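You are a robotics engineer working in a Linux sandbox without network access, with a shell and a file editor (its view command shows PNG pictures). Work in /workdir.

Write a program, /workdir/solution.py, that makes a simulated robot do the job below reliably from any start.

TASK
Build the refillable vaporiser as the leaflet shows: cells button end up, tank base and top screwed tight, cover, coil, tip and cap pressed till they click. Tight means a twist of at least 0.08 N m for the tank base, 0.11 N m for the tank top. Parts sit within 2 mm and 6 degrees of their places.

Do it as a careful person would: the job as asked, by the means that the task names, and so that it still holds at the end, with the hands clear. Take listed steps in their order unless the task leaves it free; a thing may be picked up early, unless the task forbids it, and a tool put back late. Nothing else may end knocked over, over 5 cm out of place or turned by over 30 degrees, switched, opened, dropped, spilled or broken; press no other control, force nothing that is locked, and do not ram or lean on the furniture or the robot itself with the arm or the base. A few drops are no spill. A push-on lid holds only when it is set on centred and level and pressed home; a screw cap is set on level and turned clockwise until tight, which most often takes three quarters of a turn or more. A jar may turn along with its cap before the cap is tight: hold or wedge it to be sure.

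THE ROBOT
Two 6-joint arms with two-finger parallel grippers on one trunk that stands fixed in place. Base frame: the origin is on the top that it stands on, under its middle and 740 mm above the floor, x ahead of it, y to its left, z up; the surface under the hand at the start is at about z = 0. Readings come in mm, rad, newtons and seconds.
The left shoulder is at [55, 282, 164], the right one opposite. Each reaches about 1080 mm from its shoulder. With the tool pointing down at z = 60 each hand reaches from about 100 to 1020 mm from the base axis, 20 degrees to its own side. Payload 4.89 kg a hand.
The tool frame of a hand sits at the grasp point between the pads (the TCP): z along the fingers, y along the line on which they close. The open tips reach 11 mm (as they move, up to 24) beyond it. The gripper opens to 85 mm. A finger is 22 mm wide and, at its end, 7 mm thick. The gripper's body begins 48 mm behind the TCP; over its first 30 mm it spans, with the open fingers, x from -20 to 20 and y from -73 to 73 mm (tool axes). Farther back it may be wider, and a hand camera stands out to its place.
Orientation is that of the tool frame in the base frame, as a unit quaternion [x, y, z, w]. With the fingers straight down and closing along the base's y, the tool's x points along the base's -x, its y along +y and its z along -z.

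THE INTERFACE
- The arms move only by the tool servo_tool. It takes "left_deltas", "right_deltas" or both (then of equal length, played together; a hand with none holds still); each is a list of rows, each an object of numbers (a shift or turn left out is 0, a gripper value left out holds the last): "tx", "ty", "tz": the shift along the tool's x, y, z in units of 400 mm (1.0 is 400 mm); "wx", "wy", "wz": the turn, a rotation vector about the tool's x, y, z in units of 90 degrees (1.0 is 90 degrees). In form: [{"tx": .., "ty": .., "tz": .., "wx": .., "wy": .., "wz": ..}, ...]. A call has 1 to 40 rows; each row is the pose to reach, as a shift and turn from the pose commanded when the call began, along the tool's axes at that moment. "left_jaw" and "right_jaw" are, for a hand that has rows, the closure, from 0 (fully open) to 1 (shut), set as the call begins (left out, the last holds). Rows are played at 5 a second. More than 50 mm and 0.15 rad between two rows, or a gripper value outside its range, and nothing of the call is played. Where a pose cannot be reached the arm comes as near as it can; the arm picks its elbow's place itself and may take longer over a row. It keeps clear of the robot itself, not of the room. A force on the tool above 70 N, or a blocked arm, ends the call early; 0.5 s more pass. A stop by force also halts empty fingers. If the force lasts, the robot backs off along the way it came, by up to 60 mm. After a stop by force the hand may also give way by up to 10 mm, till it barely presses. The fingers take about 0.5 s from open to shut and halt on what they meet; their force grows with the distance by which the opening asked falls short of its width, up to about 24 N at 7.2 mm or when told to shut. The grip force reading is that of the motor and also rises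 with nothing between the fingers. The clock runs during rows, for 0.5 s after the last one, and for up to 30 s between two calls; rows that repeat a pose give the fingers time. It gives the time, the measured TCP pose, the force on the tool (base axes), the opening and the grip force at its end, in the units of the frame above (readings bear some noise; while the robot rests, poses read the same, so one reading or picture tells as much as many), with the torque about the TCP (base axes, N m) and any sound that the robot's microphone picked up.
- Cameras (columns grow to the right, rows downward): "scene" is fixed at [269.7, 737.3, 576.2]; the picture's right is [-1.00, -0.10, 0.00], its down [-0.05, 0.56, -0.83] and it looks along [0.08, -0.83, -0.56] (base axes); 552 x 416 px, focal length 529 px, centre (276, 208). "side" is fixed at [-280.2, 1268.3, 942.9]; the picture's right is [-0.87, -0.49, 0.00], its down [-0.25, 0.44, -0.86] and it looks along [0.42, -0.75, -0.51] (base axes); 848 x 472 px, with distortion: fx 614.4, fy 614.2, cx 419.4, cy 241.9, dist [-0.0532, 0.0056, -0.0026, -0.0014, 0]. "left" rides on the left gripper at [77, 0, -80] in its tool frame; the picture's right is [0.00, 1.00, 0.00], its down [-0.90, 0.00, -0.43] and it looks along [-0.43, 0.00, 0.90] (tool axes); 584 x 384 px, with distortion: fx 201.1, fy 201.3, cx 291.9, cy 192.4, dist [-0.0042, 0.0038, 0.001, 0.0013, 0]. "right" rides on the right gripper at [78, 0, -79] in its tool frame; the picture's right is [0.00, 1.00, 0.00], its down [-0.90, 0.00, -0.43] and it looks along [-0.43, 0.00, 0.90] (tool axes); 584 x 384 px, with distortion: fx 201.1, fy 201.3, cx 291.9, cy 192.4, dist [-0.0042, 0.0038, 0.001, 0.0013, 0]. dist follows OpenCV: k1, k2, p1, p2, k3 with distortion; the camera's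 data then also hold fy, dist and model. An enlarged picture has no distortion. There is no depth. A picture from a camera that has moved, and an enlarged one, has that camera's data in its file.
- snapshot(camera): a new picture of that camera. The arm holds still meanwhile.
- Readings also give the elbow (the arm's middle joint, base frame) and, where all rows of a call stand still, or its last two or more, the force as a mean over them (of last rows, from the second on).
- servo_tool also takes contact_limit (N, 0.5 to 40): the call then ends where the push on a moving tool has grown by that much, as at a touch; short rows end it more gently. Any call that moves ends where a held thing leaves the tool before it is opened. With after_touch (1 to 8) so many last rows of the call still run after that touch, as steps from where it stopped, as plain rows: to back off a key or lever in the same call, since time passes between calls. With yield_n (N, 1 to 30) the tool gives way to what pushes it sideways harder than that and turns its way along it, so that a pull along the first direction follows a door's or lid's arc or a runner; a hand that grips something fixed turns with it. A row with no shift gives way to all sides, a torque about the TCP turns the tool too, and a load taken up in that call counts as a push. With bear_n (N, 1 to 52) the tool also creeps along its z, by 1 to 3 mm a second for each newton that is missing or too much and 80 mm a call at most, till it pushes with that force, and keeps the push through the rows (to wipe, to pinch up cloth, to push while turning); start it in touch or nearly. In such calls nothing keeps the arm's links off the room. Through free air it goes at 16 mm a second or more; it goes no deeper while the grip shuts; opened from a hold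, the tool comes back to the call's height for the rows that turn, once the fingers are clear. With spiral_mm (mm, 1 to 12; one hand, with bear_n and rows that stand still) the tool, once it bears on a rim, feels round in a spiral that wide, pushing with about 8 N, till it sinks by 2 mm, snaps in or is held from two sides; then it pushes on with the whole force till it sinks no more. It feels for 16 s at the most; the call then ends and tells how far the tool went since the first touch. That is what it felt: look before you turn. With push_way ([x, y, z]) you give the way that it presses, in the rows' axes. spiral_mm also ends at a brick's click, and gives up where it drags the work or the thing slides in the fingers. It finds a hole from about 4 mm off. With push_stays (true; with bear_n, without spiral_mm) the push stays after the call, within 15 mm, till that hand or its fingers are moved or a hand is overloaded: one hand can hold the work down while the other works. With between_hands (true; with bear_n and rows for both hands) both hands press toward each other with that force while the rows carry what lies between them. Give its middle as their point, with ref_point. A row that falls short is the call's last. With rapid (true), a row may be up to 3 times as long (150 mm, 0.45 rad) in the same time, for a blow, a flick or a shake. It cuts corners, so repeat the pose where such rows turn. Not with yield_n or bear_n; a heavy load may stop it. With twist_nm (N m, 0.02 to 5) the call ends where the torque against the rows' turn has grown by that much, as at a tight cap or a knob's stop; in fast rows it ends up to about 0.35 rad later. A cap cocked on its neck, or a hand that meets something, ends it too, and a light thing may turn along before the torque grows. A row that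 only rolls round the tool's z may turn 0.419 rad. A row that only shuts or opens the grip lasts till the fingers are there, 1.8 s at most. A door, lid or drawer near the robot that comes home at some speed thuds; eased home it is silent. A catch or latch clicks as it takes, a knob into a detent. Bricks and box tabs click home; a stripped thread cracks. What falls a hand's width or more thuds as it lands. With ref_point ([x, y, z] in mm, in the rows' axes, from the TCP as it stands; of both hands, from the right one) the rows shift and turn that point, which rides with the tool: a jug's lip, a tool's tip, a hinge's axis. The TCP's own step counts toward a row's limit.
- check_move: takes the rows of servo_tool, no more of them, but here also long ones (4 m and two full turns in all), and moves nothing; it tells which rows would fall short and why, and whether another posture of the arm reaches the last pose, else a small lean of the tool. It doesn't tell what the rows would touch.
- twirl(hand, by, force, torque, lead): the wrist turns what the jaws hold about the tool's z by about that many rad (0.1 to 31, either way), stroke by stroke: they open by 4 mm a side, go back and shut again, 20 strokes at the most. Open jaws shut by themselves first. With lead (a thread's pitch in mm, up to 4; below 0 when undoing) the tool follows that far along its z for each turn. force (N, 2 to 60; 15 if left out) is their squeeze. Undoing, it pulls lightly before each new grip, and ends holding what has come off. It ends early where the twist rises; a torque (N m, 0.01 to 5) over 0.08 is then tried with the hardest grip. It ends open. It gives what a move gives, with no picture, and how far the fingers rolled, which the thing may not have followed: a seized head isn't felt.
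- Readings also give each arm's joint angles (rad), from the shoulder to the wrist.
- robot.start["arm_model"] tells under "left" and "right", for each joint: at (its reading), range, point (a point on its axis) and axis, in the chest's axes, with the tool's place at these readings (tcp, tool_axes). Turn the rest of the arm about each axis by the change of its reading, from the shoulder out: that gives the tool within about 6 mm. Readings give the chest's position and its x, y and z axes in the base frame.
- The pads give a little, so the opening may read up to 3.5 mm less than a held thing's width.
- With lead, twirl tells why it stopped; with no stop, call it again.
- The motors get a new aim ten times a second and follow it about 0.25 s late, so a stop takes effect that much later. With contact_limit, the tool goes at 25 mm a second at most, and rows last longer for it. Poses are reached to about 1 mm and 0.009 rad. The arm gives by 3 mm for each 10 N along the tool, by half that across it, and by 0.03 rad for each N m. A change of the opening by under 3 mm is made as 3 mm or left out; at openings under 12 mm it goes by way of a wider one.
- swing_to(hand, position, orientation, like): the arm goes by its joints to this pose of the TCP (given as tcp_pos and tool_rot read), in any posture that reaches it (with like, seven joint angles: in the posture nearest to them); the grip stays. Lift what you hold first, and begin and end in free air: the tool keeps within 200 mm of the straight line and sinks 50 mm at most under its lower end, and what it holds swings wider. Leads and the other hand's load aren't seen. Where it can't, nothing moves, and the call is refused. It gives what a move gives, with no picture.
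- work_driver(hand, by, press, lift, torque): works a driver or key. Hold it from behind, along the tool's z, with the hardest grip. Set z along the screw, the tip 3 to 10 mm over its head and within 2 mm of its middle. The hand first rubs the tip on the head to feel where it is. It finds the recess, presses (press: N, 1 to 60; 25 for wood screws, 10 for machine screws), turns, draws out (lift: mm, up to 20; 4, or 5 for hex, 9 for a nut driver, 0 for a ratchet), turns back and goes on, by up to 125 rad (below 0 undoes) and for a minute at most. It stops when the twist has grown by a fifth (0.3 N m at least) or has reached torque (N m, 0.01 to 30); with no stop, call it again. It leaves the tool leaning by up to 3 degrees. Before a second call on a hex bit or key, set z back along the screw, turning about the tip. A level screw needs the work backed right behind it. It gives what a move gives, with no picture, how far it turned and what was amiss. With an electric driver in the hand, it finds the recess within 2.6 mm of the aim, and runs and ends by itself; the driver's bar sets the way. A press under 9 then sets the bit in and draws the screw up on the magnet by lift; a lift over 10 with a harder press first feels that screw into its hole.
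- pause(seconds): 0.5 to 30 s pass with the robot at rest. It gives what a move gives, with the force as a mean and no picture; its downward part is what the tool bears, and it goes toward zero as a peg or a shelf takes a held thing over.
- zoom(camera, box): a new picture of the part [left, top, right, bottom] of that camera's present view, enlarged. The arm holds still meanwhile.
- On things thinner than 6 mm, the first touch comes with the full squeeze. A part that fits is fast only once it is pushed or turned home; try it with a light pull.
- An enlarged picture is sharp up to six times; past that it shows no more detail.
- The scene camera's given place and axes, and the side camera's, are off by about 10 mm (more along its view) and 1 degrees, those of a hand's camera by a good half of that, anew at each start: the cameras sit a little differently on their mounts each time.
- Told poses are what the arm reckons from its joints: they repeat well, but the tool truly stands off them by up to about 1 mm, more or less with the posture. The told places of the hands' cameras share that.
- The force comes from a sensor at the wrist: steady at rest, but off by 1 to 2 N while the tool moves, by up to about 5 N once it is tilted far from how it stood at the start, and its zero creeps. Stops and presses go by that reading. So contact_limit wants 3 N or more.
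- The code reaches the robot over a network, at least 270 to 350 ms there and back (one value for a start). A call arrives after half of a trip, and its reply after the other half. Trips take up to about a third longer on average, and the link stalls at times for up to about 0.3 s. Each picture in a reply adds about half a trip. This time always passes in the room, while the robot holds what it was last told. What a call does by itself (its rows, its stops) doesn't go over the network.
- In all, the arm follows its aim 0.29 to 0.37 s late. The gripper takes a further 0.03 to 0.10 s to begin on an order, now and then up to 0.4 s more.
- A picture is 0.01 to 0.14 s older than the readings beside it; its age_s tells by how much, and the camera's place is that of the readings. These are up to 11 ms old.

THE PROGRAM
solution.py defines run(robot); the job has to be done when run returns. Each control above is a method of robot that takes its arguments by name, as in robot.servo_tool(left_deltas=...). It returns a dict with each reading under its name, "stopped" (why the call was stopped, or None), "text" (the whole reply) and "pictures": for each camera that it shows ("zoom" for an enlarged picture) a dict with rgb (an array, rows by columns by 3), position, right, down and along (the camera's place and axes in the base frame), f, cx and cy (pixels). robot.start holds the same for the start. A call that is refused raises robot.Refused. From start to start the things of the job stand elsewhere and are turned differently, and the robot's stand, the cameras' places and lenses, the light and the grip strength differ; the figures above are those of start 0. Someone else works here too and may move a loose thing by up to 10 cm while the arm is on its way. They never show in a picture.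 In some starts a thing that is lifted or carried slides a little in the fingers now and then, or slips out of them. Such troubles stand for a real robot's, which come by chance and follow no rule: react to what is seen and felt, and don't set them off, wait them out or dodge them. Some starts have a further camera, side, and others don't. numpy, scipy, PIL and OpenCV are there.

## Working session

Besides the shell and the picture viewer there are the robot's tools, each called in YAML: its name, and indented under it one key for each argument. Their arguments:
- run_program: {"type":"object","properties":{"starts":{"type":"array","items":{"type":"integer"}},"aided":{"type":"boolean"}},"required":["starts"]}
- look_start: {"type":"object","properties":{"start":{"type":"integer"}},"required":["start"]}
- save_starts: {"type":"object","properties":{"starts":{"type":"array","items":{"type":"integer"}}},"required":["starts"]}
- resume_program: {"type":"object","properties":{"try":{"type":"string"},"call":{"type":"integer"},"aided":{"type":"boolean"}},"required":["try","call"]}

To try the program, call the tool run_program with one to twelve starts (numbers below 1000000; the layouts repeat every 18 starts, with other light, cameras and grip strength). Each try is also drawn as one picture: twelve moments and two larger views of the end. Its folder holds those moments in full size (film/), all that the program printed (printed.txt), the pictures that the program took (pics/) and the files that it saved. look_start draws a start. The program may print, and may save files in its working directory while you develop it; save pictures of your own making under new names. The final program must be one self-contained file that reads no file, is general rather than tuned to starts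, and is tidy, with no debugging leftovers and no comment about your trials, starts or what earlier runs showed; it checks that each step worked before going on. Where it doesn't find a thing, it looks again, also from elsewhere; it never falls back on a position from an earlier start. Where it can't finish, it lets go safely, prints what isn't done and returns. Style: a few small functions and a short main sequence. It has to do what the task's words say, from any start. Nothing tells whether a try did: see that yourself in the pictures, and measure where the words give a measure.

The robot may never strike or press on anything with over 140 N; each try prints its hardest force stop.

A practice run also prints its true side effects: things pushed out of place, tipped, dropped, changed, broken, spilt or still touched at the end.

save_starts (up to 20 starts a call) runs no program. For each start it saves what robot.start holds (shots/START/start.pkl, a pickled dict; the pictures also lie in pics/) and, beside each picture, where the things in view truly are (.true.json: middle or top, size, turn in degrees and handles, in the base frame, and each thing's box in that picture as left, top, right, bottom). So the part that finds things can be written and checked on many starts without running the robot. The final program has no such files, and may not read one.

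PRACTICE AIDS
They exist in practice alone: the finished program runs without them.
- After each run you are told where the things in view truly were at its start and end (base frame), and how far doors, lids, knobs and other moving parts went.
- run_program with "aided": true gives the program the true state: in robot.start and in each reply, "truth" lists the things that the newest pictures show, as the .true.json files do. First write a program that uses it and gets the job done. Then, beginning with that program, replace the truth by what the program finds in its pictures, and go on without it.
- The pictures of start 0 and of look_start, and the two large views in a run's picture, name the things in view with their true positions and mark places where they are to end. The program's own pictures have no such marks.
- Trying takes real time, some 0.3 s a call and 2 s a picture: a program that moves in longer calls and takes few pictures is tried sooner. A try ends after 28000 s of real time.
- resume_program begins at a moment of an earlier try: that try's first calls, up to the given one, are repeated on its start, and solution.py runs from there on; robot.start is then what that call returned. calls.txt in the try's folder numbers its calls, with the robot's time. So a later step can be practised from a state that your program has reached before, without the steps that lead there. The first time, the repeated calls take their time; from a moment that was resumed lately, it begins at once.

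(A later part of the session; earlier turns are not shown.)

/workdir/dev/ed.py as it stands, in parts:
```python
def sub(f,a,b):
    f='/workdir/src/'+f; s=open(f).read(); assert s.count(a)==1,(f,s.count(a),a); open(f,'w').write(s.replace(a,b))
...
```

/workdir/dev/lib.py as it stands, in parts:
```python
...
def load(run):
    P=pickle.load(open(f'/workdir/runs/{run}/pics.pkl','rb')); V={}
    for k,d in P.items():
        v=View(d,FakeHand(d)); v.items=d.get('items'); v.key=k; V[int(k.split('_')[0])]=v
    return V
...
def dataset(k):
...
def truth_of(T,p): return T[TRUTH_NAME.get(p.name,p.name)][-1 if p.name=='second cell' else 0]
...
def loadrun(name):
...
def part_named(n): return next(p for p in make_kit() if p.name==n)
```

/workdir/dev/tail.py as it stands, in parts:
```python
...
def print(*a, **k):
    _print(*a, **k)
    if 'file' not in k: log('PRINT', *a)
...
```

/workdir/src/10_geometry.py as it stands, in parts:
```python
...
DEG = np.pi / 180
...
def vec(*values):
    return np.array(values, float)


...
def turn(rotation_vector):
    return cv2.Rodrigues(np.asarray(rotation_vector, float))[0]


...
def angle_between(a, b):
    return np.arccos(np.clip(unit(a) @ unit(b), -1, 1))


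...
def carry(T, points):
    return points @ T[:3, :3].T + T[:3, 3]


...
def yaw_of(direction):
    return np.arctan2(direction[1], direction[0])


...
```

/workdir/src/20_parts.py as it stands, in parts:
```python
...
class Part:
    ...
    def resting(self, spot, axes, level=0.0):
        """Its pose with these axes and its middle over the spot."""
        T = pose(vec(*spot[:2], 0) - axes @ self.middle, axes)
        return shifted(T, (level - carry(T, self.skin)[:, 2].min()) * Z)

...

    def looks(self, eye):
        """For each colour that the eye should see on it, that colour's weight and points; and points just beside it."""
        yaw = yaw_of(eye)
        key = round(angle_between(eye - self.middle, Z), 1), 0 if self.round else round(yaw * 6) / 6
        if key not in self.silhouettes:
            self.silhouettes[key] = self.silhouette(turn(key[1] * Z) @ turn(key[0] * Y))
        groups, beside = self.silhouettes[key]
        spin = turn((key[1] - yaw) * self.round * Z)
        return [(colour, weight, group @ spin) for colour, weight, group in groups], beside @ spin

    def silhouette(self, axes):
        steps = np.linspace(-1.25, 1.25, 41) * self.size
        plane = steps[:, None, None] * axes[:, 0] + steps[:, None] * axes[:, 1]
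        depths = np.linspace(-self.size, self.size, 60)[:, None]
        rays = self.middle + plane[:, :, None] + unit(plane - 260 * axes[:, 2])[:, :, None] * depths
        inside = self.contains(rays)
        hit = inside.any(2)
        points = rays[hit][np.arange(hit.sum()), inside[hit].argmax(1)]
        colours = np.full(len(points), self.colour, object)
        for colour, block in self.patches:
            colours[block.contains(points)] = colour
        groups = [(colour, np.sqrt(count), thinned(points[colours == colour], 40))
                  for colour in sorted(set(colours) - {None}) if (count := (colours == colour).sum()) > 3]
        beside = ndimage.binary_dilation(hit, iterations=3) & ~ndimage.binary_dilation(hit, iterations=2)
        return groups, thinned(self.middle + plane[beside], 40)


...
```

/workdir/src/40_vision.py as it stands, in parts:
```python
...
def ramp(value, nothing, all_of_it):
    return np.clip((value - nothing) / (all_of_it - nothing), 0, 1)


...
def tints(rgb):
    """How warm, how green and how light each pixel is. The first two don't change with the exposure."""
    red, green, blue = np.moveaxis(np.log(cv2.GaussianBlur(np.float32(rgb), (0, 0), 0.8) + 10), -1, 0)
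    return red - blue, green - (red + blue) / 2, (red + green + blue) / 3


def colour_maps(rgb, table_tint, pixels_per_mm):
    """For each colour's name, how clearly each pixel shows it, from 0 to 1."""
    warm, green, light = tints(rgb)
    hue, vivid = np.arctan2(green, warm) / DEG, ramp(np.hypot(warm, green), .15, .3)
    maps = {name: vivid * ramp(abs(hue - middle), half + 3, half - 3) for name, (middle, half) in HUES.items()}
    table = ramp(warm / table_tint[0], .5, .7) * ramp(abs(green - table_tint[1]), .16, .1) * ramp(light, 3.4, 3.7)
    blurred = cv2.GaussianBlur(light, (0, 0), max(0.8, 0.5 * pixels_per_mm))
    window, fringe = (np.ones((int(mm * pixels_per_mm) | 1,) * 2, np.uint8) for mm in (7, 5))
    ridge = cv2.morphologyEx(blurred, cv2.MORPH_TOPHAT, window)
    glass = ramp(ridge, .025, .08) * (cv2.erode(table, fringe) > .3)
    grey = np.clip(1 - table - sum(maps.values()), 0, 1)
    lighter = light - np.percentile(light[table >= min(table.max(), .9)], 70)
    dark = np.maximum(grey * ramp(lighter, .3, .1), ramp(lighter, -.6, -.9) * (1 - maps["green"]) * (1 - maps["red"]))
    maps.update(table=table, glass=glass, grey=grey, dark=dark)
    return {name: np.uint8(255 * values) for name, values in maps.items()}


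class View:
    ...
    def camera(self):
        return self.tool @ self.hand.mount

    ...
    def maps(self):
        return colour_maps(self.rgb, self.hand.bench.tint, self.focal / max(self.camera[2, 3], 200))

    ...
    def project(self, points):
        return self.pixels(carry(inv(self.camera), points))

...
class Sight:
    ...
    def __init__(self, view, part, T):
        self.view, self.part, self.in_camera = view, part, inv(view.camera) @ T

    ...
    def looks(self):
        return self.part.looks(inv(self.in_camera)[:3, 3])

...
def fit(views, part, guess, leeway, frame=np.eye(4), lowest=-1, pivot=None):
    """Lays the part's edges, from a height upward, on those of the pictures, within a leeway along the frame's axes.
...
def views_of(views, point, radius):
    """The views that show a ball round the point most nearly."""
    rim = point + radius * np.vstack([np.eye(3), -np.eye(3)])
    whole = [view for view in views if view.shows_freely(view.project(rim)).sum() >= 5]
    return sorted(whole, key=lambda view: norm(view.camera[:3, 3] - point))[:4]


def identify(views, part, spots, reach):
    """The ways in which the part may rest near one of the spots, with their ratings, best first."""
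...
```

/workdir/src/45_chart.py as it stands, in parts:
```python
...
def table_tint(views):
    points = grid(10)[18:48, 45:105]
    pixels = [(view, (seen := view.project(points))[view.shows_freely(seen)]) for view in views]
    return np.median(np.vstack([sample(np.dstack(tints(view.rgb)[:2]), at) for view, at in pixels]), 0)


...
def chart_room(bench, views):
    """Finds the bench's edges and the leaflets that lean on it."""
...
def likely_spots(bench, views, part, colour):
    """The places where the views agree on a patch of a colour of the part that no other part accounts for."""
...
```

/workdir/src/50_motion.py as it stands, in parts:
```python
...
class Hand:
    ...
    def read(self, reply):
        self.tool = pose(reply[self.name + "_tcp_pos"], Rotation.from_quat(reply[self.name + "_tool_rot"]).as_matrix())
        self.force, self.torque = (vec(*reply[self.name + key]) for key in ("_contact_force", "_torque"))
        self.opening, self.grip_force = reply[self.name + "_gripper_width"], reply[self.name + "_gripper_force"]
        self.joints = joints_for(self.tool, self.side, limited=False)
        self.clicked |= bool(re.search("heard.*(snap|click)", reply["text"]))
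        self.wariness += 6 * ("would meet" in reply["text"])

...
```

```bash
cd /workdir; cat dev/tail.py dev/build.sh dev/show.sh dev/sb.sh dev/ed.py dev/lib.py; ls dev runs
```

```text
# ======================= dev logging
import pickle, time, functools, traceback
np.set_printoptions(precision=2, suppress=True, linewidth=200)
LOG = open('log.txt', 'w'); META = []; KEPT = [0]; STATE = {}
def log(*a): print(*a, file=LOG, flush=True)
_print = print
def print(*a, **k):
    _print(*a, **k)
    if 'file' not in k: log('PRINT', *a)
def keep(name, view, items=()):
    im = view.rgb[:, :, ::-1].copy()
    for pieces, T in items:
        for q in view.trace(pieces, inv(view.camera) @ T)[1]:
            x, y = np.round(q).astype(int)
            if 0 <= x < im.shape[1] and 0 <= y < im.shape[0]: im[y, x] = (255, 0, 255)
    cv2.imwrite(f'k{KEPT[0]:03d}_{name}_{view.n}.jpg'.replace(' ', '_'), im, [1, 90]); KEPT[0] += 1
    return KEPT[0] - 1
def extra(reply):
    return ' | '.join(l for l in reply['text'].split('\n') if not re.match(r'^(t:|left_|right_|chest|head pan|(left|right) joints allow|truth)', l))
class Logged:
    def __init__(s, robot): s.r = robot; s.start = robot.start; s.Refused = robot.Refused; s.n = 0; s.truth = {}; s.h = 'left'; s.note(robot.start)
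    def note(s, r):
        for t in r.get('truth') or []: s.truth.setdefault(t['name'], []).append((s.n, t))
    def __getattr__(s, name):
        def call(**k):
            try: r = getattr(s.r, name)(**k)
            except s.Refused as e: log('   REFUSED', name, e); raise
            s.n += 1; s.note(r)
            if name in ('zoom', 'snapshot'): return r
            h = k.get('hand') or ('left' if 'left_deltas' in k else 'right' if 'right_deltas' in k else s.h); s.h = h
            opts = ' '.join(f"{a.split('_')[-1] if a.endswith('jaw') else a.split('_')[0]}={85 * (1 - b) if a.endswith('jaw') else b:.3g}" for a, b in k.items() if not a.endswith('deltas') and not isinstance(b, str))
            f = lambda v: ' '.join(f'{x:g}' for x in v)
            log(f"   #{s.n} t{r['t']:.0f} {h[0]}{len(k.get(h + '_deltas', []))} {opts} p {f(r[h + '_tcp_pos'])} F {f(r[h + '_contact_force'])} Tz {r[h + '_torque'][2]} w {r[h + '_gripper_width']} {r[h + '_gripper_force']} {re.sub(r'[(].*?[)]: |the force on the tool |; the commanded pose[^|]*', '', extra(r).replace("hand out of reach, approached as far as the arm can", "SHORT"))[:130]}")
            return r
        return call
_vi = View.__init__
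def _view_init(s, picture, hand):
    _vi(s, picture, hand); s.n = hand.robot.n
    META.append(dict(n=s.n, f=s.focal, cx=s.centre[0] + .5, cy=s.centre[1] + .5, tool=s.tool, opening=s.opening, joints=hand.joints, other=hand.other.joints))
View.__init__ = _view_init
def brief(T): return 'None' if T is None else f"{T[:3, 3].round(1)} yaw {np.degrees(yaw_of(T[:3, 0])):.1f} z{T[:3, 2].round(3).tolist()}"
TN = {'body': 'vaporiser body', 'first cell': 'battery cell', 'second cell': 'battery cell', 'cover': 'cell cover', 'coil': 'heating coil', 'tube': 'tank tube'}
def versus(part, T):
    seen = STATE['robot'].truth.get(TN.get(part.name, part.name))
    if not seen or T is None: return ''
    c = carry(T, part.middle if part.name != 'body' else 38 * Z); n = seen[-1][0]
    t = min((t for m, t in seen if m == n), key=lambda t: norm(vec(*t['centre']) - c))
    return f"(vs truth@{n} {(c - t['centre']).round(1)} tilt {t.get('tilt')} yaw {t.get('yaw')})"
def wrap(name, after=None):
    f = globals()[name]
    @functools.wraps(f)
    def g(*a, **k):
        STATE['in'] = STATE.get('in', []) + [name]; t0 = time.process_time()
        if after is None: log(name.upper(), *[x.name for x in a if isinstance(x, Part)], f'cpu {t0:.0f}')
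        try: r = f(*a, **k)
        finally: STATE['in'] = STATE['in'][:-1]
        if after: after(r, *a, **k)
        return r
    globals()[name] = g
def _identify(r, views, part, spots, reach):
    if STATE['in'][-1] in ('measure', 'find_parts'): log(f'  identify {part.name} {r[0][1]:.2f}', brief(r[0][0]), versus(part, r[0][0])); META.append(dict(identify=STATE['in'][-1], part=part.name, built=len(part.pieces), views=[v.n for v in views], spots=spots, result=r[0], truth=STATE['robot'].truth.get(TN.get(part.name, part.name), [])[-2:]))
def _fit(r, views, part, guess, leeway, *a, **k):
    where = STATE['in'][-1]
    if where == 'measure': STATE.setdefault('fits', []).append(r)
    elif where != 'calibrate':
        ks = [keep(where + '_' + part.name, v, [(part.pieces, r[0])]) for v in views]
        d = r[0] @ pose(part.middle) - guess @ pose(part.middle)
        if where == 'sight_hold': d = inv(views[0].tool) @ d
        log(f'  fit k{ks} {where} {part.name} borne {r[1]:.2f} moved {d[:3, 3].round(2)} {np.degrees(norm(rotation_vector(r[0][:3, :3] @ guess[:3, :3].T))):.1f}deg ->', brief(r[0]), versus(part, r[0]))
        META.append(dict(fit=where, part=part.name, built=len(part.pieces), views=[v.n for v in views], guess=guess, result=r[0], borne=r[1], mount=views[0].hand.mount))
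def _measure(T, views, part, point):
    fits = STATE.pop('fits', []); ks = [keep('inspect_' + part.name, v, [(part.pieces, T)] * (T is not None)) for v in views]
    log(f'  measure k{ks} {part.name}', ' '.join(f'{np.degrees(np.arccos(np.clip(S[2, 2], -1, 1))):.0f}:{b:.2f}' for S, b in fits), brief(T), versus(part, T))
wrap('measure', _measure); wrap('identify', _identify); wrap('fit', _fit)
wrap('search', lambda r, views, part, *a, **k: STATE['in'][-1] != 'identify' and log(f"  search {STATE['in'][-1]} {part.name} {r[1]:.2f} off {(r[0] - a[0])[:3, 3].round(1)} n {views[0].n}"))
wrap('calibrate', lambda r, hand, *a: log('  calibrate', brief(r[0]), r[1], 'mount', hand.mount[:3, 3]))
wrap('check_hold', lambda r, hand: log(f'  slide {r:.1f}'))
wrap('choose_grasp', lambda g, *a: log(f'  grasp building={g.for_building} pitch {np.degrees(np.arcsin(-g.tool[2, 0])):.0f}>{g.pitch / DEG:.0f} w {g.width:.1f} at {g.tool[:3, 3].round(1)} yaw {np.degrees(yaw_of(g.tool[:3, 1])) - 90:.0f}'))
for name in DEV_WRAPPED: wrap(name)
_run = run
def run(robot):
    STATE['robot'] = robot = Logged(robot)
    try: _run(robot)
    except Exception: log(traceback.format_exc()); raise
    finally: pickle.dump(META, open('meta.pkl', 'wb')); log('END cpu', time.process_time())
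#!/bin/bash
# dev/build.sh [final]
cd /workdir
if [ "$1" = final ]; then cat src/*.py > solution.py; else
(cat src/*.py; echo; echo "DEV_WRAPPED = [n for n in 'find_parts tune_camera inspect sight_seat still_there sight_hold take put_down lay slip_in tamp screw tighten fasten recover make_room'.split() if n in globals()]"; cat dev/tail.py) > solution.py; fi
python -c "import ast;ast.parse(open('solution.py').read())" && wc -l solution.py
#!/bin/bash
# dev/show.sh RUN FROM TO : condensed log between call numbers
awk -v a=$2 -v b=$3 '{ if (match($0,/^   #[0-9]+/)) n=substr($1,2)+0; if (n>=a && n<=b) print }' /workdir/runs/$1/log.txt | grep -v -E '^(SIGHT_HOLD|CHECK_HOLD|SIGHT_SEAT|FASTEN|LAY)|^STILL' | sed -E 's/\(left hand\).*asked.*//; s/ cpu [0-9]+//; s/ z\[0.0, 0.0, 1.0\]//; s/ +/ /g; s/stopped in row [0-9]+ \(left hand\)://; s/ Tz -?0.0[0-4]?( |$)/ /' | cut -c1-170
#!/bin/bash
# setbacks with call numbers
awk '{ if (match($0,/^   #[0-9]+/)) n=substr($1,2)+0; if ($0 ~ /PRINT|REFUSED|thud|crack|out of reach|left the tool/) print n": "substr($0,1,150) }' /workdir/runs/$1/log.txt | sed -E 's/ +/ /g'
def sub(f,a,b):
    f='/workdir/src/'+f; s=open(f).read(); assert s.count(a)==1,(f,s.count(a),a); open(f,'w').write(s.replace(a,b))
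def func(f,name,new):
    import re
    f='/workdir/src/'+f; s=open(f).read()
    m=re.search(r'^def '+name+r'\(.*?(?=\n\n\n|\Z)',s,re.S|re.M); assert m,name
    open(f,'w').write(s[:m.start()]+new.strip('\n')+s[m.end():]+('' if s[m.end():] else '\n'))
import glob,pickle,sys
exec(''.join(open(f).read() for f in sorted(glob.glob('/workdir/src/*.py'))))
np.set_printoptions(precision=2, suppress=True, linewidth=200)
class FakeHand:
    def __init__(s,d): s.tool,s.mount,s.opening,s.name=d['tool'],d['mount'],d['opening'],d['hand']
def load(run):
    P=pickle.load(open(f'/workdir/runs/{run}/pics.pkl','rb')); V={}
    for k,d in P.items():
        v=View(d,FakeHand(d)); v.items=d.get('items'); v.key=k; V[int(k.split('_')[0])]=v
    return V
def overlay(view,items,scale=2):
    im=cv2.resize(view.rgb[:,:,::-1],None,fx=scale,fy=scale,interpolation=cv2.INTER_CUBIC)
    for pieces,T in items:
        for q in view.trace(pieces,inv(view.camera)@T)[1]:
            cv2.circle(im,tuple(np.round((q+.5)*scale-.5).astype(int).tolist()),1,(255,0,255),-1)
    return im
def profile(views,T,rmax,z0,z1,res=.1):
    """edge energy of circles (r,z) about T's axis: geometric mean over views"""
    rs=np.arange(0,rmax,res); zs=np.arange(z0,z1,res); a=circle(90); out=[]
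    for v in views:
        m=np.zeros((len(zs),len(rs)))
        for i,z in enumerate(zs):
            P=np.stack([rs[:,None]*np.cos(a),rs[:,None]*np.sin(a),np.full((len(rs),len(a)),z)],-1)
            px=v.project(carry(T,P)); n=unit(np.roll(px,-1,1)-np.roll(px,1,1))[...,::-1]*(1,-1)
            g=norm(v.colours(px+n*.7,1.0)-v.colours(px-n*.7,1.0),axis=-1); t=norm(v.colours(px+n[...,::-1]*(.7,-.7),1.0)-v.colours(px-n[...,::-1]*(.7,-.7),1.0),axis=-1)
            m[i]=(np.maximum(g-2*t,0)/(g+4)*v.shows(px)).mean(1)
        out.append(m)
    m=np.mean(out,0)
    pk=(m==ndimage.maximum_filter(m,7))&(m>.08)
    L=sorted([(round(zs[i],1),round(rs[j],1),round(m[i,j],2)) for i,j in zip(*np.nonzero(pk)) if rs[j]>1.5],key=lambda t:-t[2])[:24]
    return m,sorted(L)
class R0:
    start={'text':'','pictures':{n:dict(rgb=np.zeros((384,584,3)),f=201.1,cx=292,cy=192) for n in('left','right')}}
for n in('left','right'):
    R0.start.update({n+'_tcp_pos':[400,0,300],n+'_tool_rot':[0,1,0,0],n+'_contact_force':[0,0,0],n+'_torque':[0,0,0],n+'_gripper_width':85,n+'_gripper_force':0})
def fake():
    b=Bench(make_kit()); b.rebuild(); L,R=Hand(R0,'left',b),Hand(R0,'right',b); L.other,R.other=R,L; L.joints=ASIDE; R.joints=PARKED; return b,L,R
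import json
RUNS=sorted(glob.glob('/workdir/runs/019_*')+glob.glob('/workdir/runs/020_*'))
def dataset(k):
    b,L,R=fake(); R.joints=ASIDE; run=RUNS[k]; P=pickle.load(open(run+'/pics.pkl','rb')); out={}
    for key,d in P.items():
        L.tool=d['tool']; L.opening=d['opening']; L.joints=joints_for(L.tool,1,False)
        v=View(d,L); v.key=key; out.setdefault(key.split('_')[1].split()[0],[]).append(v)
    T={}
    for t in json.load(open(run+'/truth.json')):
        if not any(norm(vec(*t['centre'])-u['centre'])<4 for u in T.get(t['name'],[])): T.setdefault(t['name'],[]).append(t)
    return b,L,R,out,T
TRUTH_NAME = {'body': 'vaporiser body', 'first cell': 'battery cell', 'second cell': 'battery cell', 'cover': 'cell cover', 'coil': 'heating coil', 'tube': 'tank tube'}
def truth_of(T,p): return T[TRUTH_NAME.get(p.name,p.name)][-1 if p.name=='second cell' else 0]
def scene(k):
    b,L,R=fake(); d=pickle.load(open(f'/workdir/dev/scene{k}.pkl','rb')); b.parts=make_kit(); vars(b).update(d['bench']); b.level=0; L.mount=d['mount']
    for p in b.parts: p.place=d['places'][p.name]
    return b,L,R
def loadrun(name):
    d=glob.glob(f'/workdir/runs/{name}*')[0]; M=pickle.load(open(d+'/meta.pkl','rb')); b,L,R=fake(); V={}
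    fits=[m for m in M if 'fit' in m]; L.mount=fits[0]['mount'] if fits else NOMINAL_MOUNT
    files=sorted(glob.glob(d+'/pics/*_zoom.png'),key=lambda f:int(f.split('/')[-1].split('_')[0]))
    class Lazy(dict):
        def __missing__(s,n):
            m=metas[n]; L.tool,L.opening,L.joints,R.joints=m['tool'],m['opening'],m['joints'],m['other']
            v=View(dict(m,rgb=cv2.imread(files[V.ns.index(n)])[:,:,::-1]),L); v.n=n; s[n]=v; return v
    metas={m['n']:m for m in M if 'n' in m}; V=Lazy(); V.ns=sorted(metas)
    assert len(files)==len(V.ns),(len(files),len(V.ns))
    b.tint=table_tint([V[n] for n in V.ns[:20]])
    return b,L,V,fits
def built(upto):
    body,*parts=make_kit()
    for p in parts[:upto]: body.absorb(p)
    return body
def part_named(n): return next(p for p in make_kit() if p.name==n)
dev:
M006.pkl
build.sh
c1.py
c2.py
c3.py
c4.py
c5.py
c6.py
c7.py
cal1.py
cal2.py
cal_005_start15_left_cam.pkl
cal_005_start15_left_tcp.pkl
cal_005_start15_right_cam.pkl
cal_005_start15_right_tcp.pkl
cal_005_start3_left_cam.pkl
cal_005_start3_left_tcp.pkl
cal_005_start3_right_cam.pkl
cal_005_start3_right_tcp.pkl
col.py
crops.py
dbg.py
e1.py
e2.py
e3.py
ed.py
explib.py
h1.py
h2.py
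kin.py
ks.py
lib.py
m1.py
mosaic.py
mount0.npy
mount1.npy
mount10.npy
mount11.npy
mount12.npy
mount13.npy
mount14.npy
mount15.npy
mount16.npy
mount17.npy
mount2.npy
mount3.npy
mount4.npy
mount5.npy
mount6.npy
mount7.npy
mount8.npy
mount9.npy
ortho.py
p1.py
p2.py
p3.py
p4.py
p5.py
s1.py
s2.py
s3.py
s4.py
s5.py
s6.py
s7.py
s8.py
sb.sh
scene0.pkl
scene1.pkl
scene10.pkl
scene11.pkl
scene12.pkl
scene13.pkl
scene14.pkl
scene15.pkl
scene16.pkl
scene17.pkl
scene2.pkl
scene3.pkl
scene4.pkl
scene5.pkl
scene6.pkl
scene7.pkl
scene8.pkl
scene9.pkl
sheet.py
show.sh
stations.py
t1.py
t2.py
t3.py
t4.py
t5.py
tail.py
tail_a.py
tail_b.py
tail_probe.py
vis0.py
w1.py
w2.py
x1.py
x2.py
x3.py
x4.py

runs:
002_start0
003_start0
004_start0
005_start15
005_start3
006_start2
007_start2
008_start2
009_start2
010_start2
011_start2
012_start2
013_start2
014_start2
015_start2
016_start2
017_start2
018_start18
018_start25
019_start18
019_start19
019_start20
019_start21
019_start22
019_start23
019_start24
019_start25
019_start26
020_start27
020_start28
020_start29
020_start30
020_start31
020_start32
020_start33
020_start34
020_start35
021_start2
022_start0
022_start1
022_start11
022_start9
023_start0
023_start1
023_start11
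023_start9
024_start2
025_start0
025_start1
025_start11
025_start6
025_start9
026_start3
026_start4
026_start5
026_start6
026_start7
026_start9
027_start3
028_start7
029_start7
030_start7
```

```bash
cd /workdir; cat > /tmp/a.py <<'E'
exec(open('/workdir/dev/lib.py').read())
b,L,V,F=loadrun('026_start6')
ims=[]
for n in (390,392,437,439,484,486):
    v=V[n]; ims.append(cv2.resize(v.rgb[:,:,::-1],None,fx=.75,fy=.75)); print(n,v.rgb.shape,v.focal,v.camera[:3,3])
cv2.imwrite('/tmp/v.png',np.vstack([np.hstack(ims[:3]),np.hstack(ims[3:])]))
E
python /tmp/a.py; cat dev/c3.py dev/c4.py
```

```text
390 (385, 584, 3) 1123.5 [339.28  53.42 229.6 ]
392 (385, 584, 3) 1205.3 [403.66 -27.52 202.5 ]
437 (385, 584, 3) 1120.3 [322.5   38.11 229.23]
439 (385, 584, 3) 1205.3 [389.13 -40.66 202.3 ]
484 (385, 584, 3) 1118.6 [359.96  63.91 228.87]
486 (385, 584, 3) 1205.3 [308.16 152.21 202.54]
exec(open('/workdir/dev/lib.py').read())
import time
for k in map(int,sys.argv[1:]):
    b,L,R,V,T=dataset(k); S=V['survey']; kit={p.name:p for p in make_kit()}; seal=kit['seal ring']
    t0=time.time(); b.tint=table_tint(S); chart_room(b,S); c=vec(*T['seal ring'][0]['centre'])
    spots=likely_spots(b,S,seal)
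    P,n=calibrate(L,S+V['cal3'],seal,spots[0]); d=inv(NOMINAL_MOUNT)@L.mount
    print(k,[tuple((s-c)[:2].astype(int).tolist()) for s in spots[:3]],n,len(V['cal3']),P[:3,3]-c,(L.mount-NOMINAL_MOUNT)[:3,3],rotation_vector(d[:3,:3])/DEG,round(time.time()-t0,1))
    np.save(f'/workdir/dev/mount{k}.npy',L.mount[None])
exec(open('/workdir/dev/lib.py').read())
import time
ORDER=['body','first cell','second cell','seal ring','air ring','dust cap','coil','drip tip','cover','tank top','tank base','tube']
rows=[]
for k in map(int,sys.argv[1:]):
    b,L,R,V,T=dataset(k); S=V['survey']; kit={p.name:p for p in make_kit()}; b.parts=list(kit.values())
    L.mount=np.load(f'/workdir/dev/mount{k}.npy')[0]
    b.tint=table_tint(S); chart_room(b,S); out=[]; t00=time.time()
    for n in ORDER:
        p=kit[n]; t0=time.time(); spots=likely_spots(b,S,p); ts=T[TRUTH_NAME.get(n,n)]
        cs=[vec(*t['centre']) for t in ts]
        rank=[i for i,s in enumerate(spots) if min(norm((s-c)[:2]) for c in cs)<10+p.size/2][:1]
        TRIED.clear(); P,r=identify(S,p,spots[:16],8+p.size/2)
        if P is None: out.append(f'{n}: NONE'); continue
        t=min(ts,key=lambda t:norm(carry(P,p.middle)-t['centre'])); e=norm(carry(P,p.middle)-t['centre']); tilt=angle_between(P[:3,2],Z)/DEG
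        other=max([x[1] for x in TRIED if norm(carry(x[0],p.middle)-t['centre'])>15 and min(norm(carry(x[0],p.middle)-c) for c in cs)>15]+[0])
        ok=e<4 and abs(tilt-t['tilt'])<20
        out.append(f"{n.split()[-1]}{'' if ok else ' BAD e%.0f t%.0f'%(e,tilt)} {rank} {r:.2f}/{other:.2f}")
        if not ok:
            for c,Q in ((vec(*t['centre']),None),(carry(P,p.middle),P)):
                row=[]
                for v in views_of(S,c,p.size/2):
                    im=overlay(v,[] if Q is None else [(p.pieces,Q)],2); row.append(cv2.getRectSubPix(im,(160,160),tuple(v.project(c)*2+.5)))
                rows.append(np.hstack(row+[np.zeros((160,160,3),np.uint8)]*(4-len(row))))
        p.place=P if ok else p.resting(t['centre'],np.eye(3))
    print(k,round(time.time()-t00),' | '.join(out),flush=True)
if rows: cv2.imwrite(f'/workdir/pics/m{sys.argv[1]}.png',np.vstack([np.hstack(rows[i:i+2]) for i in range(0,len(rows),2)]))
```

View /tmp/v.png

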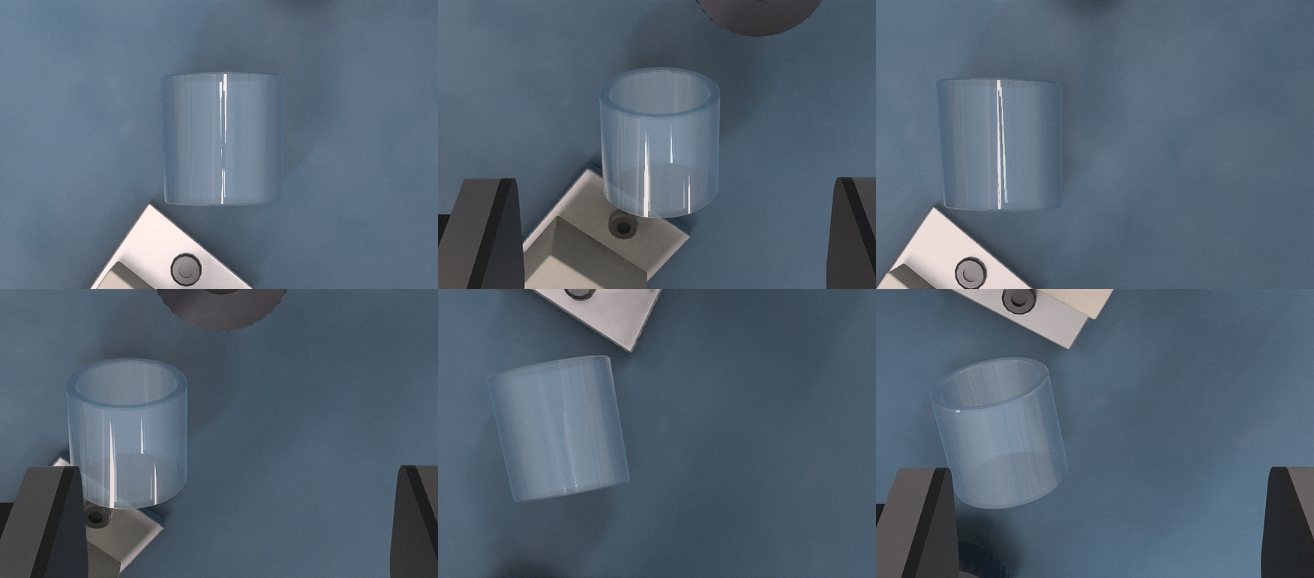

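```bash
cd /workdir; grep -h -E "measure k.* tube" runs/02[1-6]*/log.txt | cut -c1-200; ls runs/02[1-6]*/k*inspect_tube*
```

```text
  measure k[90, 91] tube 0:0.72 90:0.27 90:0.28 90:0.27 [ 469.5 -155.4    0. ] yaw 0.0 z[0.0, 0.0, 1.0] (vs truth@361 [-0.5  0.6  0. ] tilt 0 yaw 4.0)
  measure k[76, 77] tube 0:0.59 90:0.22 90:0.25 90:0.25 [252.4 109.7   0. ] yaw 0.0 z[0.0, 0.0, 1.0] (vs truth@352 [ 0.4 -0.3  0. ] tilt 0 yaw 132.0)
  measure k[84, 85] tube 0:0.54 90:0.24 90:0.23 90:0.26 [ 470. -155.    0.] yaw 0.0 z[0.0, 0.0, 1.0] (vs truth@399 [0. 1. 0.] tilt 0 yaw 4.0)
  measure k[126, 127] tube 0:0.60 90:0.20 90:0.21 90:0.17 [445.8  -7.3   0. ] yaw 0.0 z[0.0, 0.0, 1.0] (vs truth@621 [ 0.8 -0.3  0. ] tilt 0 yaw 102.0)
  measure k[84, 85] tube 0:0.55 90:0.22 90:0.18 90:0.20 90:0.22 [171.2 214.8   0. ] yaw 0.0 z[0.0, 0.0, 1.0] (vs truth@415 [-0.8 -0.2  0. ] tilt 0 yaw -78.0)
  measure k[92, 93] tube 0:0.53 90:0.23 90:0.23 90:0.20 90:0.19 [200.5   0.2   0. ] yaw 0.0 z[0.0, 0.0, 1.0] (vs truth@434 [-0.5  0.2  0. ] tilt 0 yaw -101.0)
  measure k[72, 73] tube 0:0.69 90:0.23 90:0.27 90:0.21 90:0.22 [256.2 -43.5   0. ] yaw 0.0 z[0.0, 0.0, 1.0] (vs truth@349 [ 0.2 -0.5  0. ] tilt 0 yaw 100.0)
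  measure k[78, 79] tube 0:0.63 90:0.24 90:0.21 90:0.19 90:0.16 [257. 115.   0.] yaw 0.0 z[0.0, 0.0, 1.0] (vs truth@337 [-0.  0.  0.] tilt 0 yaw -103.0)
  measure k[86, 87] tube 90:0.13 90:0.19 None 
  measure k[92, 93] tube  None 
  measure k[98, 99] tube 90:0.16 90:0.16 None 
  measure k[104, 105] tube  None 
  measure k[122, 123] tube  None 
runs/021_start2/k050_inspect_tube_278.jpg
runs/021_start2/k051_inspect_tube_280.jpg
runs/022_start1/k093_inspect_tube_500.jpg
runs/022_start1/k094_inspect_tube_502.jpg
runs/023_start1/k090_inspect_tube_359.jpg
runs/023_start1/k091_inspect_tube_361.jpg
runs/025_start0/k076_inspect_tube_350.jpg
runs/025_start0/k077_inspect_tube_352.jpg
runs/025_start1/k084_inspect_tube_397.jpg
runs/025_start1/k085_inspect_tube_399.jpg
runs/025_start11/k126_inspect_tube_619.jpg
runs/025_start11/k127_inspect_tube_621.jpg
runs/026_start4/k084_inspect_tube_413.jpg
runs/026_start4/k085_inspect_tube_415.jpg
runs/026_start4/k092_inspect_tube_432.jpg
runs/026_start4/k093_inspect_tube_434.jpg
runs/026_start5/k072_inspect_tube_347.jpg
runs/026_start5/k073_inspect_tube_349.jpg
runs/026_start6/k078_inspect_tube_335.jpg
runs/026_start6/k079_inspect_tube_337.jpg
runs/026_start6/k086_inspect_tube_390.jpg
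runs/026_start6/k087_inspect_tube_392.jpg
runs/026_start6/k092_inspect_tube_437.jpg
runs/026_start6/k093_inspect_tube_439.jpg
runs/026_start6/k098_inspect_tube_484.jpg
runs/026_start6/k099_inspect_tube_486.jpg
runs/026_start6/k104_inspect_tube_531.jpg
runs/026_start6/k105_inspect_tube_533.jpg
runs/026_start6/k122_inspect_tube_704.jpg
runs/026_start6/k123_inspect_tube_706.jpg
```

```bash
cd /workdir; cat > /tmp/a.py <<'E'
exec(open('/workdir/dev/lib.py').read())
def haze(v):
    ppm=v.focal/max(v.camera[2,3],200)
    warm,green,light=tints(v.rgb)
    table=v.maps['table']/np.float32(255)
    blurred=cv2.GaussianBlur(light,(0,0),max(.8,.5*ppm))
    s=18*ppm
    w=cv2.GaussianBlur(table,(0,0),s)+1e-3
    bg=cv2.GaussianBlur(table*light,(0,0),s)/w
    bw=cv2.GaussianBlur(table*warm,(0,0),s)/w
    top=cv2.morphologyEx(blurred,cv2.MORPH_TOPHAT,np.ones((int(40*ppm)|1,)*2,np.uint8))
    wb=cv2.GaussianBlur(warm,(0,0),max(.8,.7*ppm))
    return [ramp(blurred-bg,-.1,.3),ramp(top,0,.4),ramp(wb-bw,-.05,.15),table,v.maps['glass']/255]
rows=[]
def add(v,c):
    ppm=v.focal/norm(v.camera[:3,3]-c); px=tuple(v.project(c).tolist()); S=int(70*ppm)
    ims=[v.rgb[:,:,::-1].copy()]+[cv2.cvtColor(np.uint8(255*m),cv2.COLOR_GRAY2BGR) for m in haze(v)]
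    rows.append(np.hstack([cv2.resize(cv2.getRectSubPix(im,(S,S),px),(110,110),interpolation=cv2.INTER_AREA) for im in ims]))
b,L,V,F=loadrun('026_start6')
for n in (390,392,484,486): add(V[n],vec(331,62,14) if n<400 else vec(352,50,14))
for n in (335,337): add(V[n],vec(257,115,13))
for v in views_of([V[n] for n in V.ns if 345<n<388],vec(331,62,14),10): add(v,vec(331,62,14))
for v in views_of([V[n] for n in V.ns[:28]],vec(257,115,13),10): add(v,vec(257,115,13))
b,L,V,F=loadrun('026_start4')
for n in (413,415): add(V[n],vec(171,215,13))
h=len(rows)//2
cv2.imwrite('/tmp/v.png',np.hstack([np.vstack(rows[:h]),np.vstack(rows[h:2*h])]))
E
python /tmp/a.py
```

```text
(no output)
```

View /tmp/v.png

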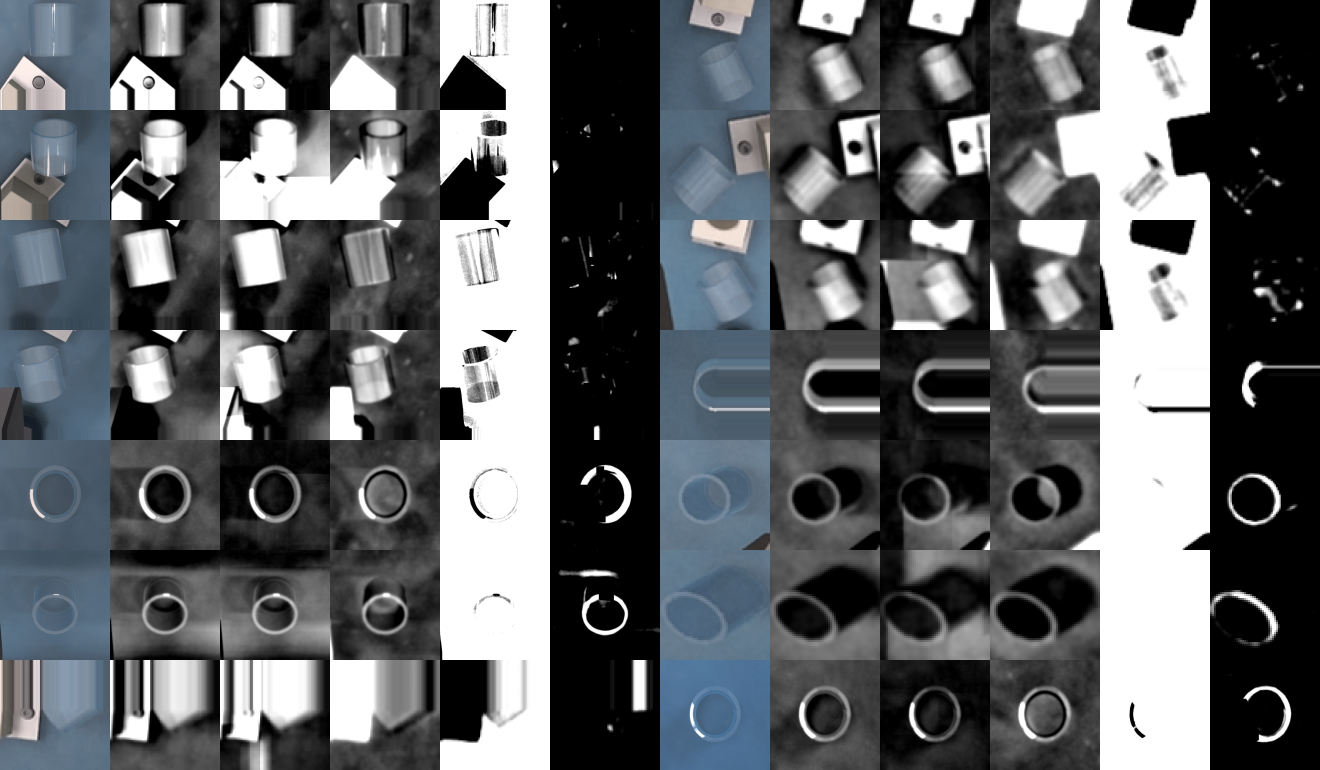

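```bash
cd /workdir; cat dev/c7.py | head -50; cat > /tmp/tube.py <<'E'
exec(open('/workdir/dev/lib.py').read())
import time
def report(tag,b,S,p,c):
    t0=time.time(); spots=likely_spots(b,S,p,'glass')[:16]
    rank=[i for i,s in enumerate(spots) if norm((s-c)[:2])<10+p.size/2][:1]
    found=identify(S,p,spots,8+p.size/2)
    near=[(r,T) for T,r in found if T is not None and norm(carry(T,p.middle)-c)<6]
    far=[r for T,r in found if T is not None and norm(carry(T,p.middle)-c)>15]
    print(tag,'rank',rank,'near',' '.join(f"{r:.2f}@{angle_between(T[:3,2],Z)/DEG:.0f}" for r,T in near[:3]),'far %.2f'%max(far+[0]),'%.0fs'%(time.time()-t0),flush=True)
for k in sys.argv[1:]:
    if k.isdigit():
        k=int(k); b,L,R,V,T=dataset(k); S=V['survey']; L.mount=np.load(f'/workdir/dev/mount{k}.npy')[0]
        b.tint=table_tint(S); chart_room(b,S)
        for p in b.parts: p.place=p.resting(truth_of(T,p)['centre'],np.eye(3)) if p.name!='tube' else None
        p=next(p for p in b.parts if p.name=='tube'); report(k,b,S,p,vec(*truth_of(T,p)['centre']))
    else:
        b,L,V,F=loadrun('026_start6'); M=pickle.load(open('/workdir/runs/026_start6/meta.pkl','rb')); p=part_named('tube')
        for m in M:
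            if m.get('identify')=='find_parts' and m['part']=='tube':
                S=[V[n] for n in m['views']]; chart_room(b,S); b.parts=[p]
                report(m['views'][0],b,S,p,vec(*m['truth'][-1][1]['centre']))
            if m.get('identify')=='measure' and m['part']=='tube':
                c=vec(*m['truth'][-1][1]['centre']); S=[V[n] for n in m['views']]
                out=[]
                for T,r in identify(S,p,[c],13)[:5]:
                    if T is not None:
                        f,borne=fit(S,p,T,vec(3,3,1.5,0,0,.1*(T[2,2]<.99))); out.append(f"{r:.2f}/{borne:.2f}@{angle_between(T[:3,2],Z)/DEG:.0f},{yaw_of(f[:3,2])/DEG%180:.0f} e{norm(carry(f,p.middle)-c):.1f}")
                print('  close',m['views'],' | '.join(out),flush=True)
E
(python /tmp/tube.py 0 1 2 3 4 5 6 7 8 > /tmp/o1 2>&1 &  python /tmp/tube.py 9 10 11 12 13 14 15 16 17 > /tmp/o2 2>&1; wait); cat /tmp/o1 /tmp/o2
```

```text
exec(open('/workdir/dev/lib.py').read())
def resurvey(run,which,nbuilt):
    b,L,V,F=loadrun(run); M=pickle.load(open(f'/workdir/runs/{run}/meta.pkl','rb'))
    ids=[m for m in M if m.get('identify')=='find_parts']; groups={}
    for m in ids: groups.setdefault(tuple(m['views']),[]).append(m)
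    ns,ms=list(groups.items())[which]; views=[V[n] for n in ns]
    body,*parts=make_kit()
    for p in parts[:nbuilt]: body.absorb(p)
    b.parts=[body]+parts[nbuilt:]
    for p in b.parts:
        m=[m for m in ms if m['part']==p.name]; p.place=m[0]['result'][0] if m and m[0]['result'][1]>.06 else None
    chart_room(b,views); chart_clutter(b,views); b.level=0; L.joints=ASIDE
    return b,L,V,views
def heightmap(b):
    H=np.zeros((200,330))
    for x,y,z in b.clutter:
        i,j=int((x+120)/4),int((y+700)/4)
        if 0<=i<200 and 0<=j<330: H[i,j]=max(H[i,j],z+15)
    im=cv2.applyColorMap(np.uint8(np.clip(H*1.8,0,255)),cv2.COLORMAP_TURBO); im[H==0]=255
    for p in b.parts:
        if p.place is not None:
            for x,y,z in p.outposts(p.place): im[int((x+120)/4),int((y+700)/4)]=0
    return cv2.resize(im[::-1,::-1],None,fx=3,fy=3,interpolation=0)
if __name__=='__main__':
    b,L,V,views=resurvey('025_start6',2,2); a=heightmap(b)
    n0=len(b.clutter); b.clutter=b.clutter[~(table_behind([V[344],V[346]],b.clutter)>.5)]; print(n0,len(b.clutter))
    cv2.imwrite('/tmp/a.png',np.vstack([a[100:520],heightmap(b)[100:520]]))
0 rank [0] near 0.21@0 0.11@90 0.10@90 far 0.09 3s
1 rank [0] near 0.30@0 0.13@90 0.12@90 far 0.09 3s
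2 rank [0] near 0.26@0 0.15@90 0.12@90 far 0.09 3s
3 rank [0] near 0.36@0 0.18@90 0.16@90 far 0.09 3s
4 rank [0] near 0.32@0 0.17@90 0.14@90 far 0.10 3s
5 rank [0] near 0.38@0 0.16@90 0.16@90 far 0.10 3s
6 rank [0] near 0.35@0 0.15@90 0.14@90 far 0.09 3s
7 rank [0] near 0.40@0 0.16@90 0.14@90 far 0.11 3s
8 rank [0] near 0.33@0 0.16@90 0.15@90 far 0.10 3s
9 rank [0] near 0.25@0 0.14@90 0.13@90 far 0.09 3s
10 rank [0] near 0.17@0 0.10@90 0.10@90 far 0.09 3s
11 rank [0] near 0.26@0 0.12@90 0.11@90 far 0.09 3s
12 rank [0] near 0.22@0 0.13@90 0.13@90 far 0.10 3s
13 rank [0] near 0.30@0 0.18@90 0.15@90 far 0.11 2s
14 rank [0] near 0.26@0 0.12@90 0.12@90 far 0.09 3s
15 rank [1] near 0.29@0 0.12@90 0.12@90 far 0.08 3s
16 rank [0] near 0.32@0 0.17@90 0.16@90 far 0.13 3s
17 rank [0] near 0.29@0 0.13@90 0.12@90 far 0.10 3s
```

```bash
cd /workdir; cp -r src /tmp/src_bak; cat > /tmp/e.py <<'E'
exec(open('/workdir/dev/ed.py').read())
sub('40_vision.py','''    blurred = cv2.GaussianBlur(light, (0, 0), max(0.8, 0.5 * pixels_per_mm))
    window, fringe = (np.ones((int(mm * pixels_per_mm) | 1,) * 2, np.uint8) for mm in (7, 5))
    ridge = cv2.morphologyEx(blurred, cv2.MORPH_TOPHAT, window)
    glass = ramp(ridge, .025, .08) * (cv2.erode(table, fringe) > .3)
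''','''    wide, glint, fringe = ((int(mm * pixels_per_mm) | 1,) * 2 for mm in (60, 3, 4))
    sheen = light - cv2.blur(table * light, wide) / (cv2.blur(table, wide) + 1e-3)
    bluish = np.uint8((warm / table_tint[0] > .35) & (abs(green - table_tint[1]) < .13))
    bluish = cv2.erode(cv2.morphologyEx(bluish, cv2.MORPH_CLOSE, np.ones(glint)), np.ones(fringe))
    glass = ramp(cv2.GaussianBlur(sheen, (0, 0), max(0.5, 0.3 * pixels_per_mm)), .03, .1) * bluish
''')
sub('20_parts.py','''    def looks(self, eye):''','''    def looks(self, eye, upright):''')
sub('20_parts.py','''0 if self.round else round(yaw * 6) / 6
''','''0 if self.round else round(yaw * 6) / 6, upright
''')
sub('20_parts.py','''@ turn(key[0] * Y))''','''@ turn(key[0] * Y), upright)''')
sub('20_parts.py','''    def silhouette(self, axes):''','''    def silhouette(self, axes, upright):''')
sub('20_parts.py','''        for colour, block in self.patches:
''','''        for colour, block in self.patches if upright or self.colour != "glass" else ():      # glass shows where it faces up
''')
sub('40_vision.py','''self.view, self.part, self.in_camera = view, part, inv(view.camera) @ T''','''self.view, self.part, self.in_camera, self.upright = view, part, inv(view.camera) @ T, T[2, 2] > .9''')
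sub('40_vision.py','''self.part.looks(inv(self.in_camera)[:3, 3])''','''self.part.looks(inv(self.in_camera)[:3, 3], self.upright)''')
E
python /tmp/e.py; (python /tmp/tube.py 0 1 2 3 4 5 6 7 8 9 10 > /tmp/o1 2>&1 &  python /tmp/tube.py 11 12 13 14 15 16 17 x > /tmp/o2 2>&1; wait); cat /tmp/o1 /tmp/o2
```

```text
0 rank [] near  far 0.08 2s
1 rank [] near  far 0.08 2s
2 rank [] near  far 0.08 2s
3 rank [] near  far 0.10 2s
4 rank [] near  far 0.09 2s
5 rank [] near  far 0.11 2s
6 rank [] near  far 0.09 2s
7 rank [] near  far 0.10 2s
8 rank [] near  far 0.09 2s
9 rank [] near  far 0.09 2s
10 rank [] near  far 0.09 2s
11 rank [] near  far 0.07 2s
12 rank [] near  far 0.10 2s
13 rank [] near  far 0.10 2s
14 rank [] near  far 0.09 2s
15 rank [] near  far 0.09 2s
16 rank [] near  far 0.12 2s
17 rank [] near  far 0.12 2s
6 rank [] near  far 0.09 2s
  close [335, 337] 0.29/0.64@0,0 e1.0
348 rank [0] near 0.15@90 0.14@90 0.12@0 far 0.06 2s
  close [390, 392] 0.16/0.55@90,129 e1.2 | 0.16/0.54@90,129 e1.2 | 0.13/0.54@90,129 e1.2 | 0.12/0.55@90,129 e1.2 | 0.11/0.31@90,43 e1.2
395 rank [0] near 0.13@90 0.12@90 0.12@0 far 0.08 2s
  close [437, 439] 0.14/0.52@90,129 e1.9 | 0.13/0.53@90,129 e1.8 | 0.13/0.36@90,39 e1.0 | 0.12/0.36@90,38 e2.2 | 0.11/0.47@90,129 e1.6
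442 rank [0] near 0.14@90 0.13@90 0.12@0 far 0.06 2s
  close [484, 486] 0.21/0.53@90,129 e0.9 | 0.19/0.53@90,129 e0.9 | 0.16/0.53@90,129 e0.9 | 0.15/0.53@90,129 e0.9 | 0.12/0.27@90,38 e1.8
489 rank [0] near 0.17@90 0.15@90 0.15@0 far 0.09 2s
  close [531, 533] 0.19/0.52@90,129 e0.5 | 0.18/0.51@90,129 e0.5 | 0.14/0.49@90,129 e0.7 | 0.14/0.51@90,129 e0.5 | 0.10/0.24@90,39 e1.0
536 rank [0] near 0.13@90 0.12@90 0.12@0 far 0.07 2s
578 rank [0] near 0.14@90 0.14@90 0.12@0 far 0.08 2s
620 rank [0] near 0.15@90 0.15@0 0.14@90 far 0.08 2s
662 rank [0] near 0.13@0 0.13@90 0.13@90 far 0.10 2s
  close [704, 706] 0.12/0.38@90,129 e1.1 | 0.11/0.35@90,129 e1.1 | 0.09/0.38@90,129 e1.1 | 0.08/0.38@90,129 e1.1 | 0.08/0.21@90,39 e1.5
709 rank [0] near 0.13@90 0.13@0 0.12@90 far 0.09 2s
750 rank [0] near 0.12@0 0.12@90 0.11@90 far 0.09 2s
```

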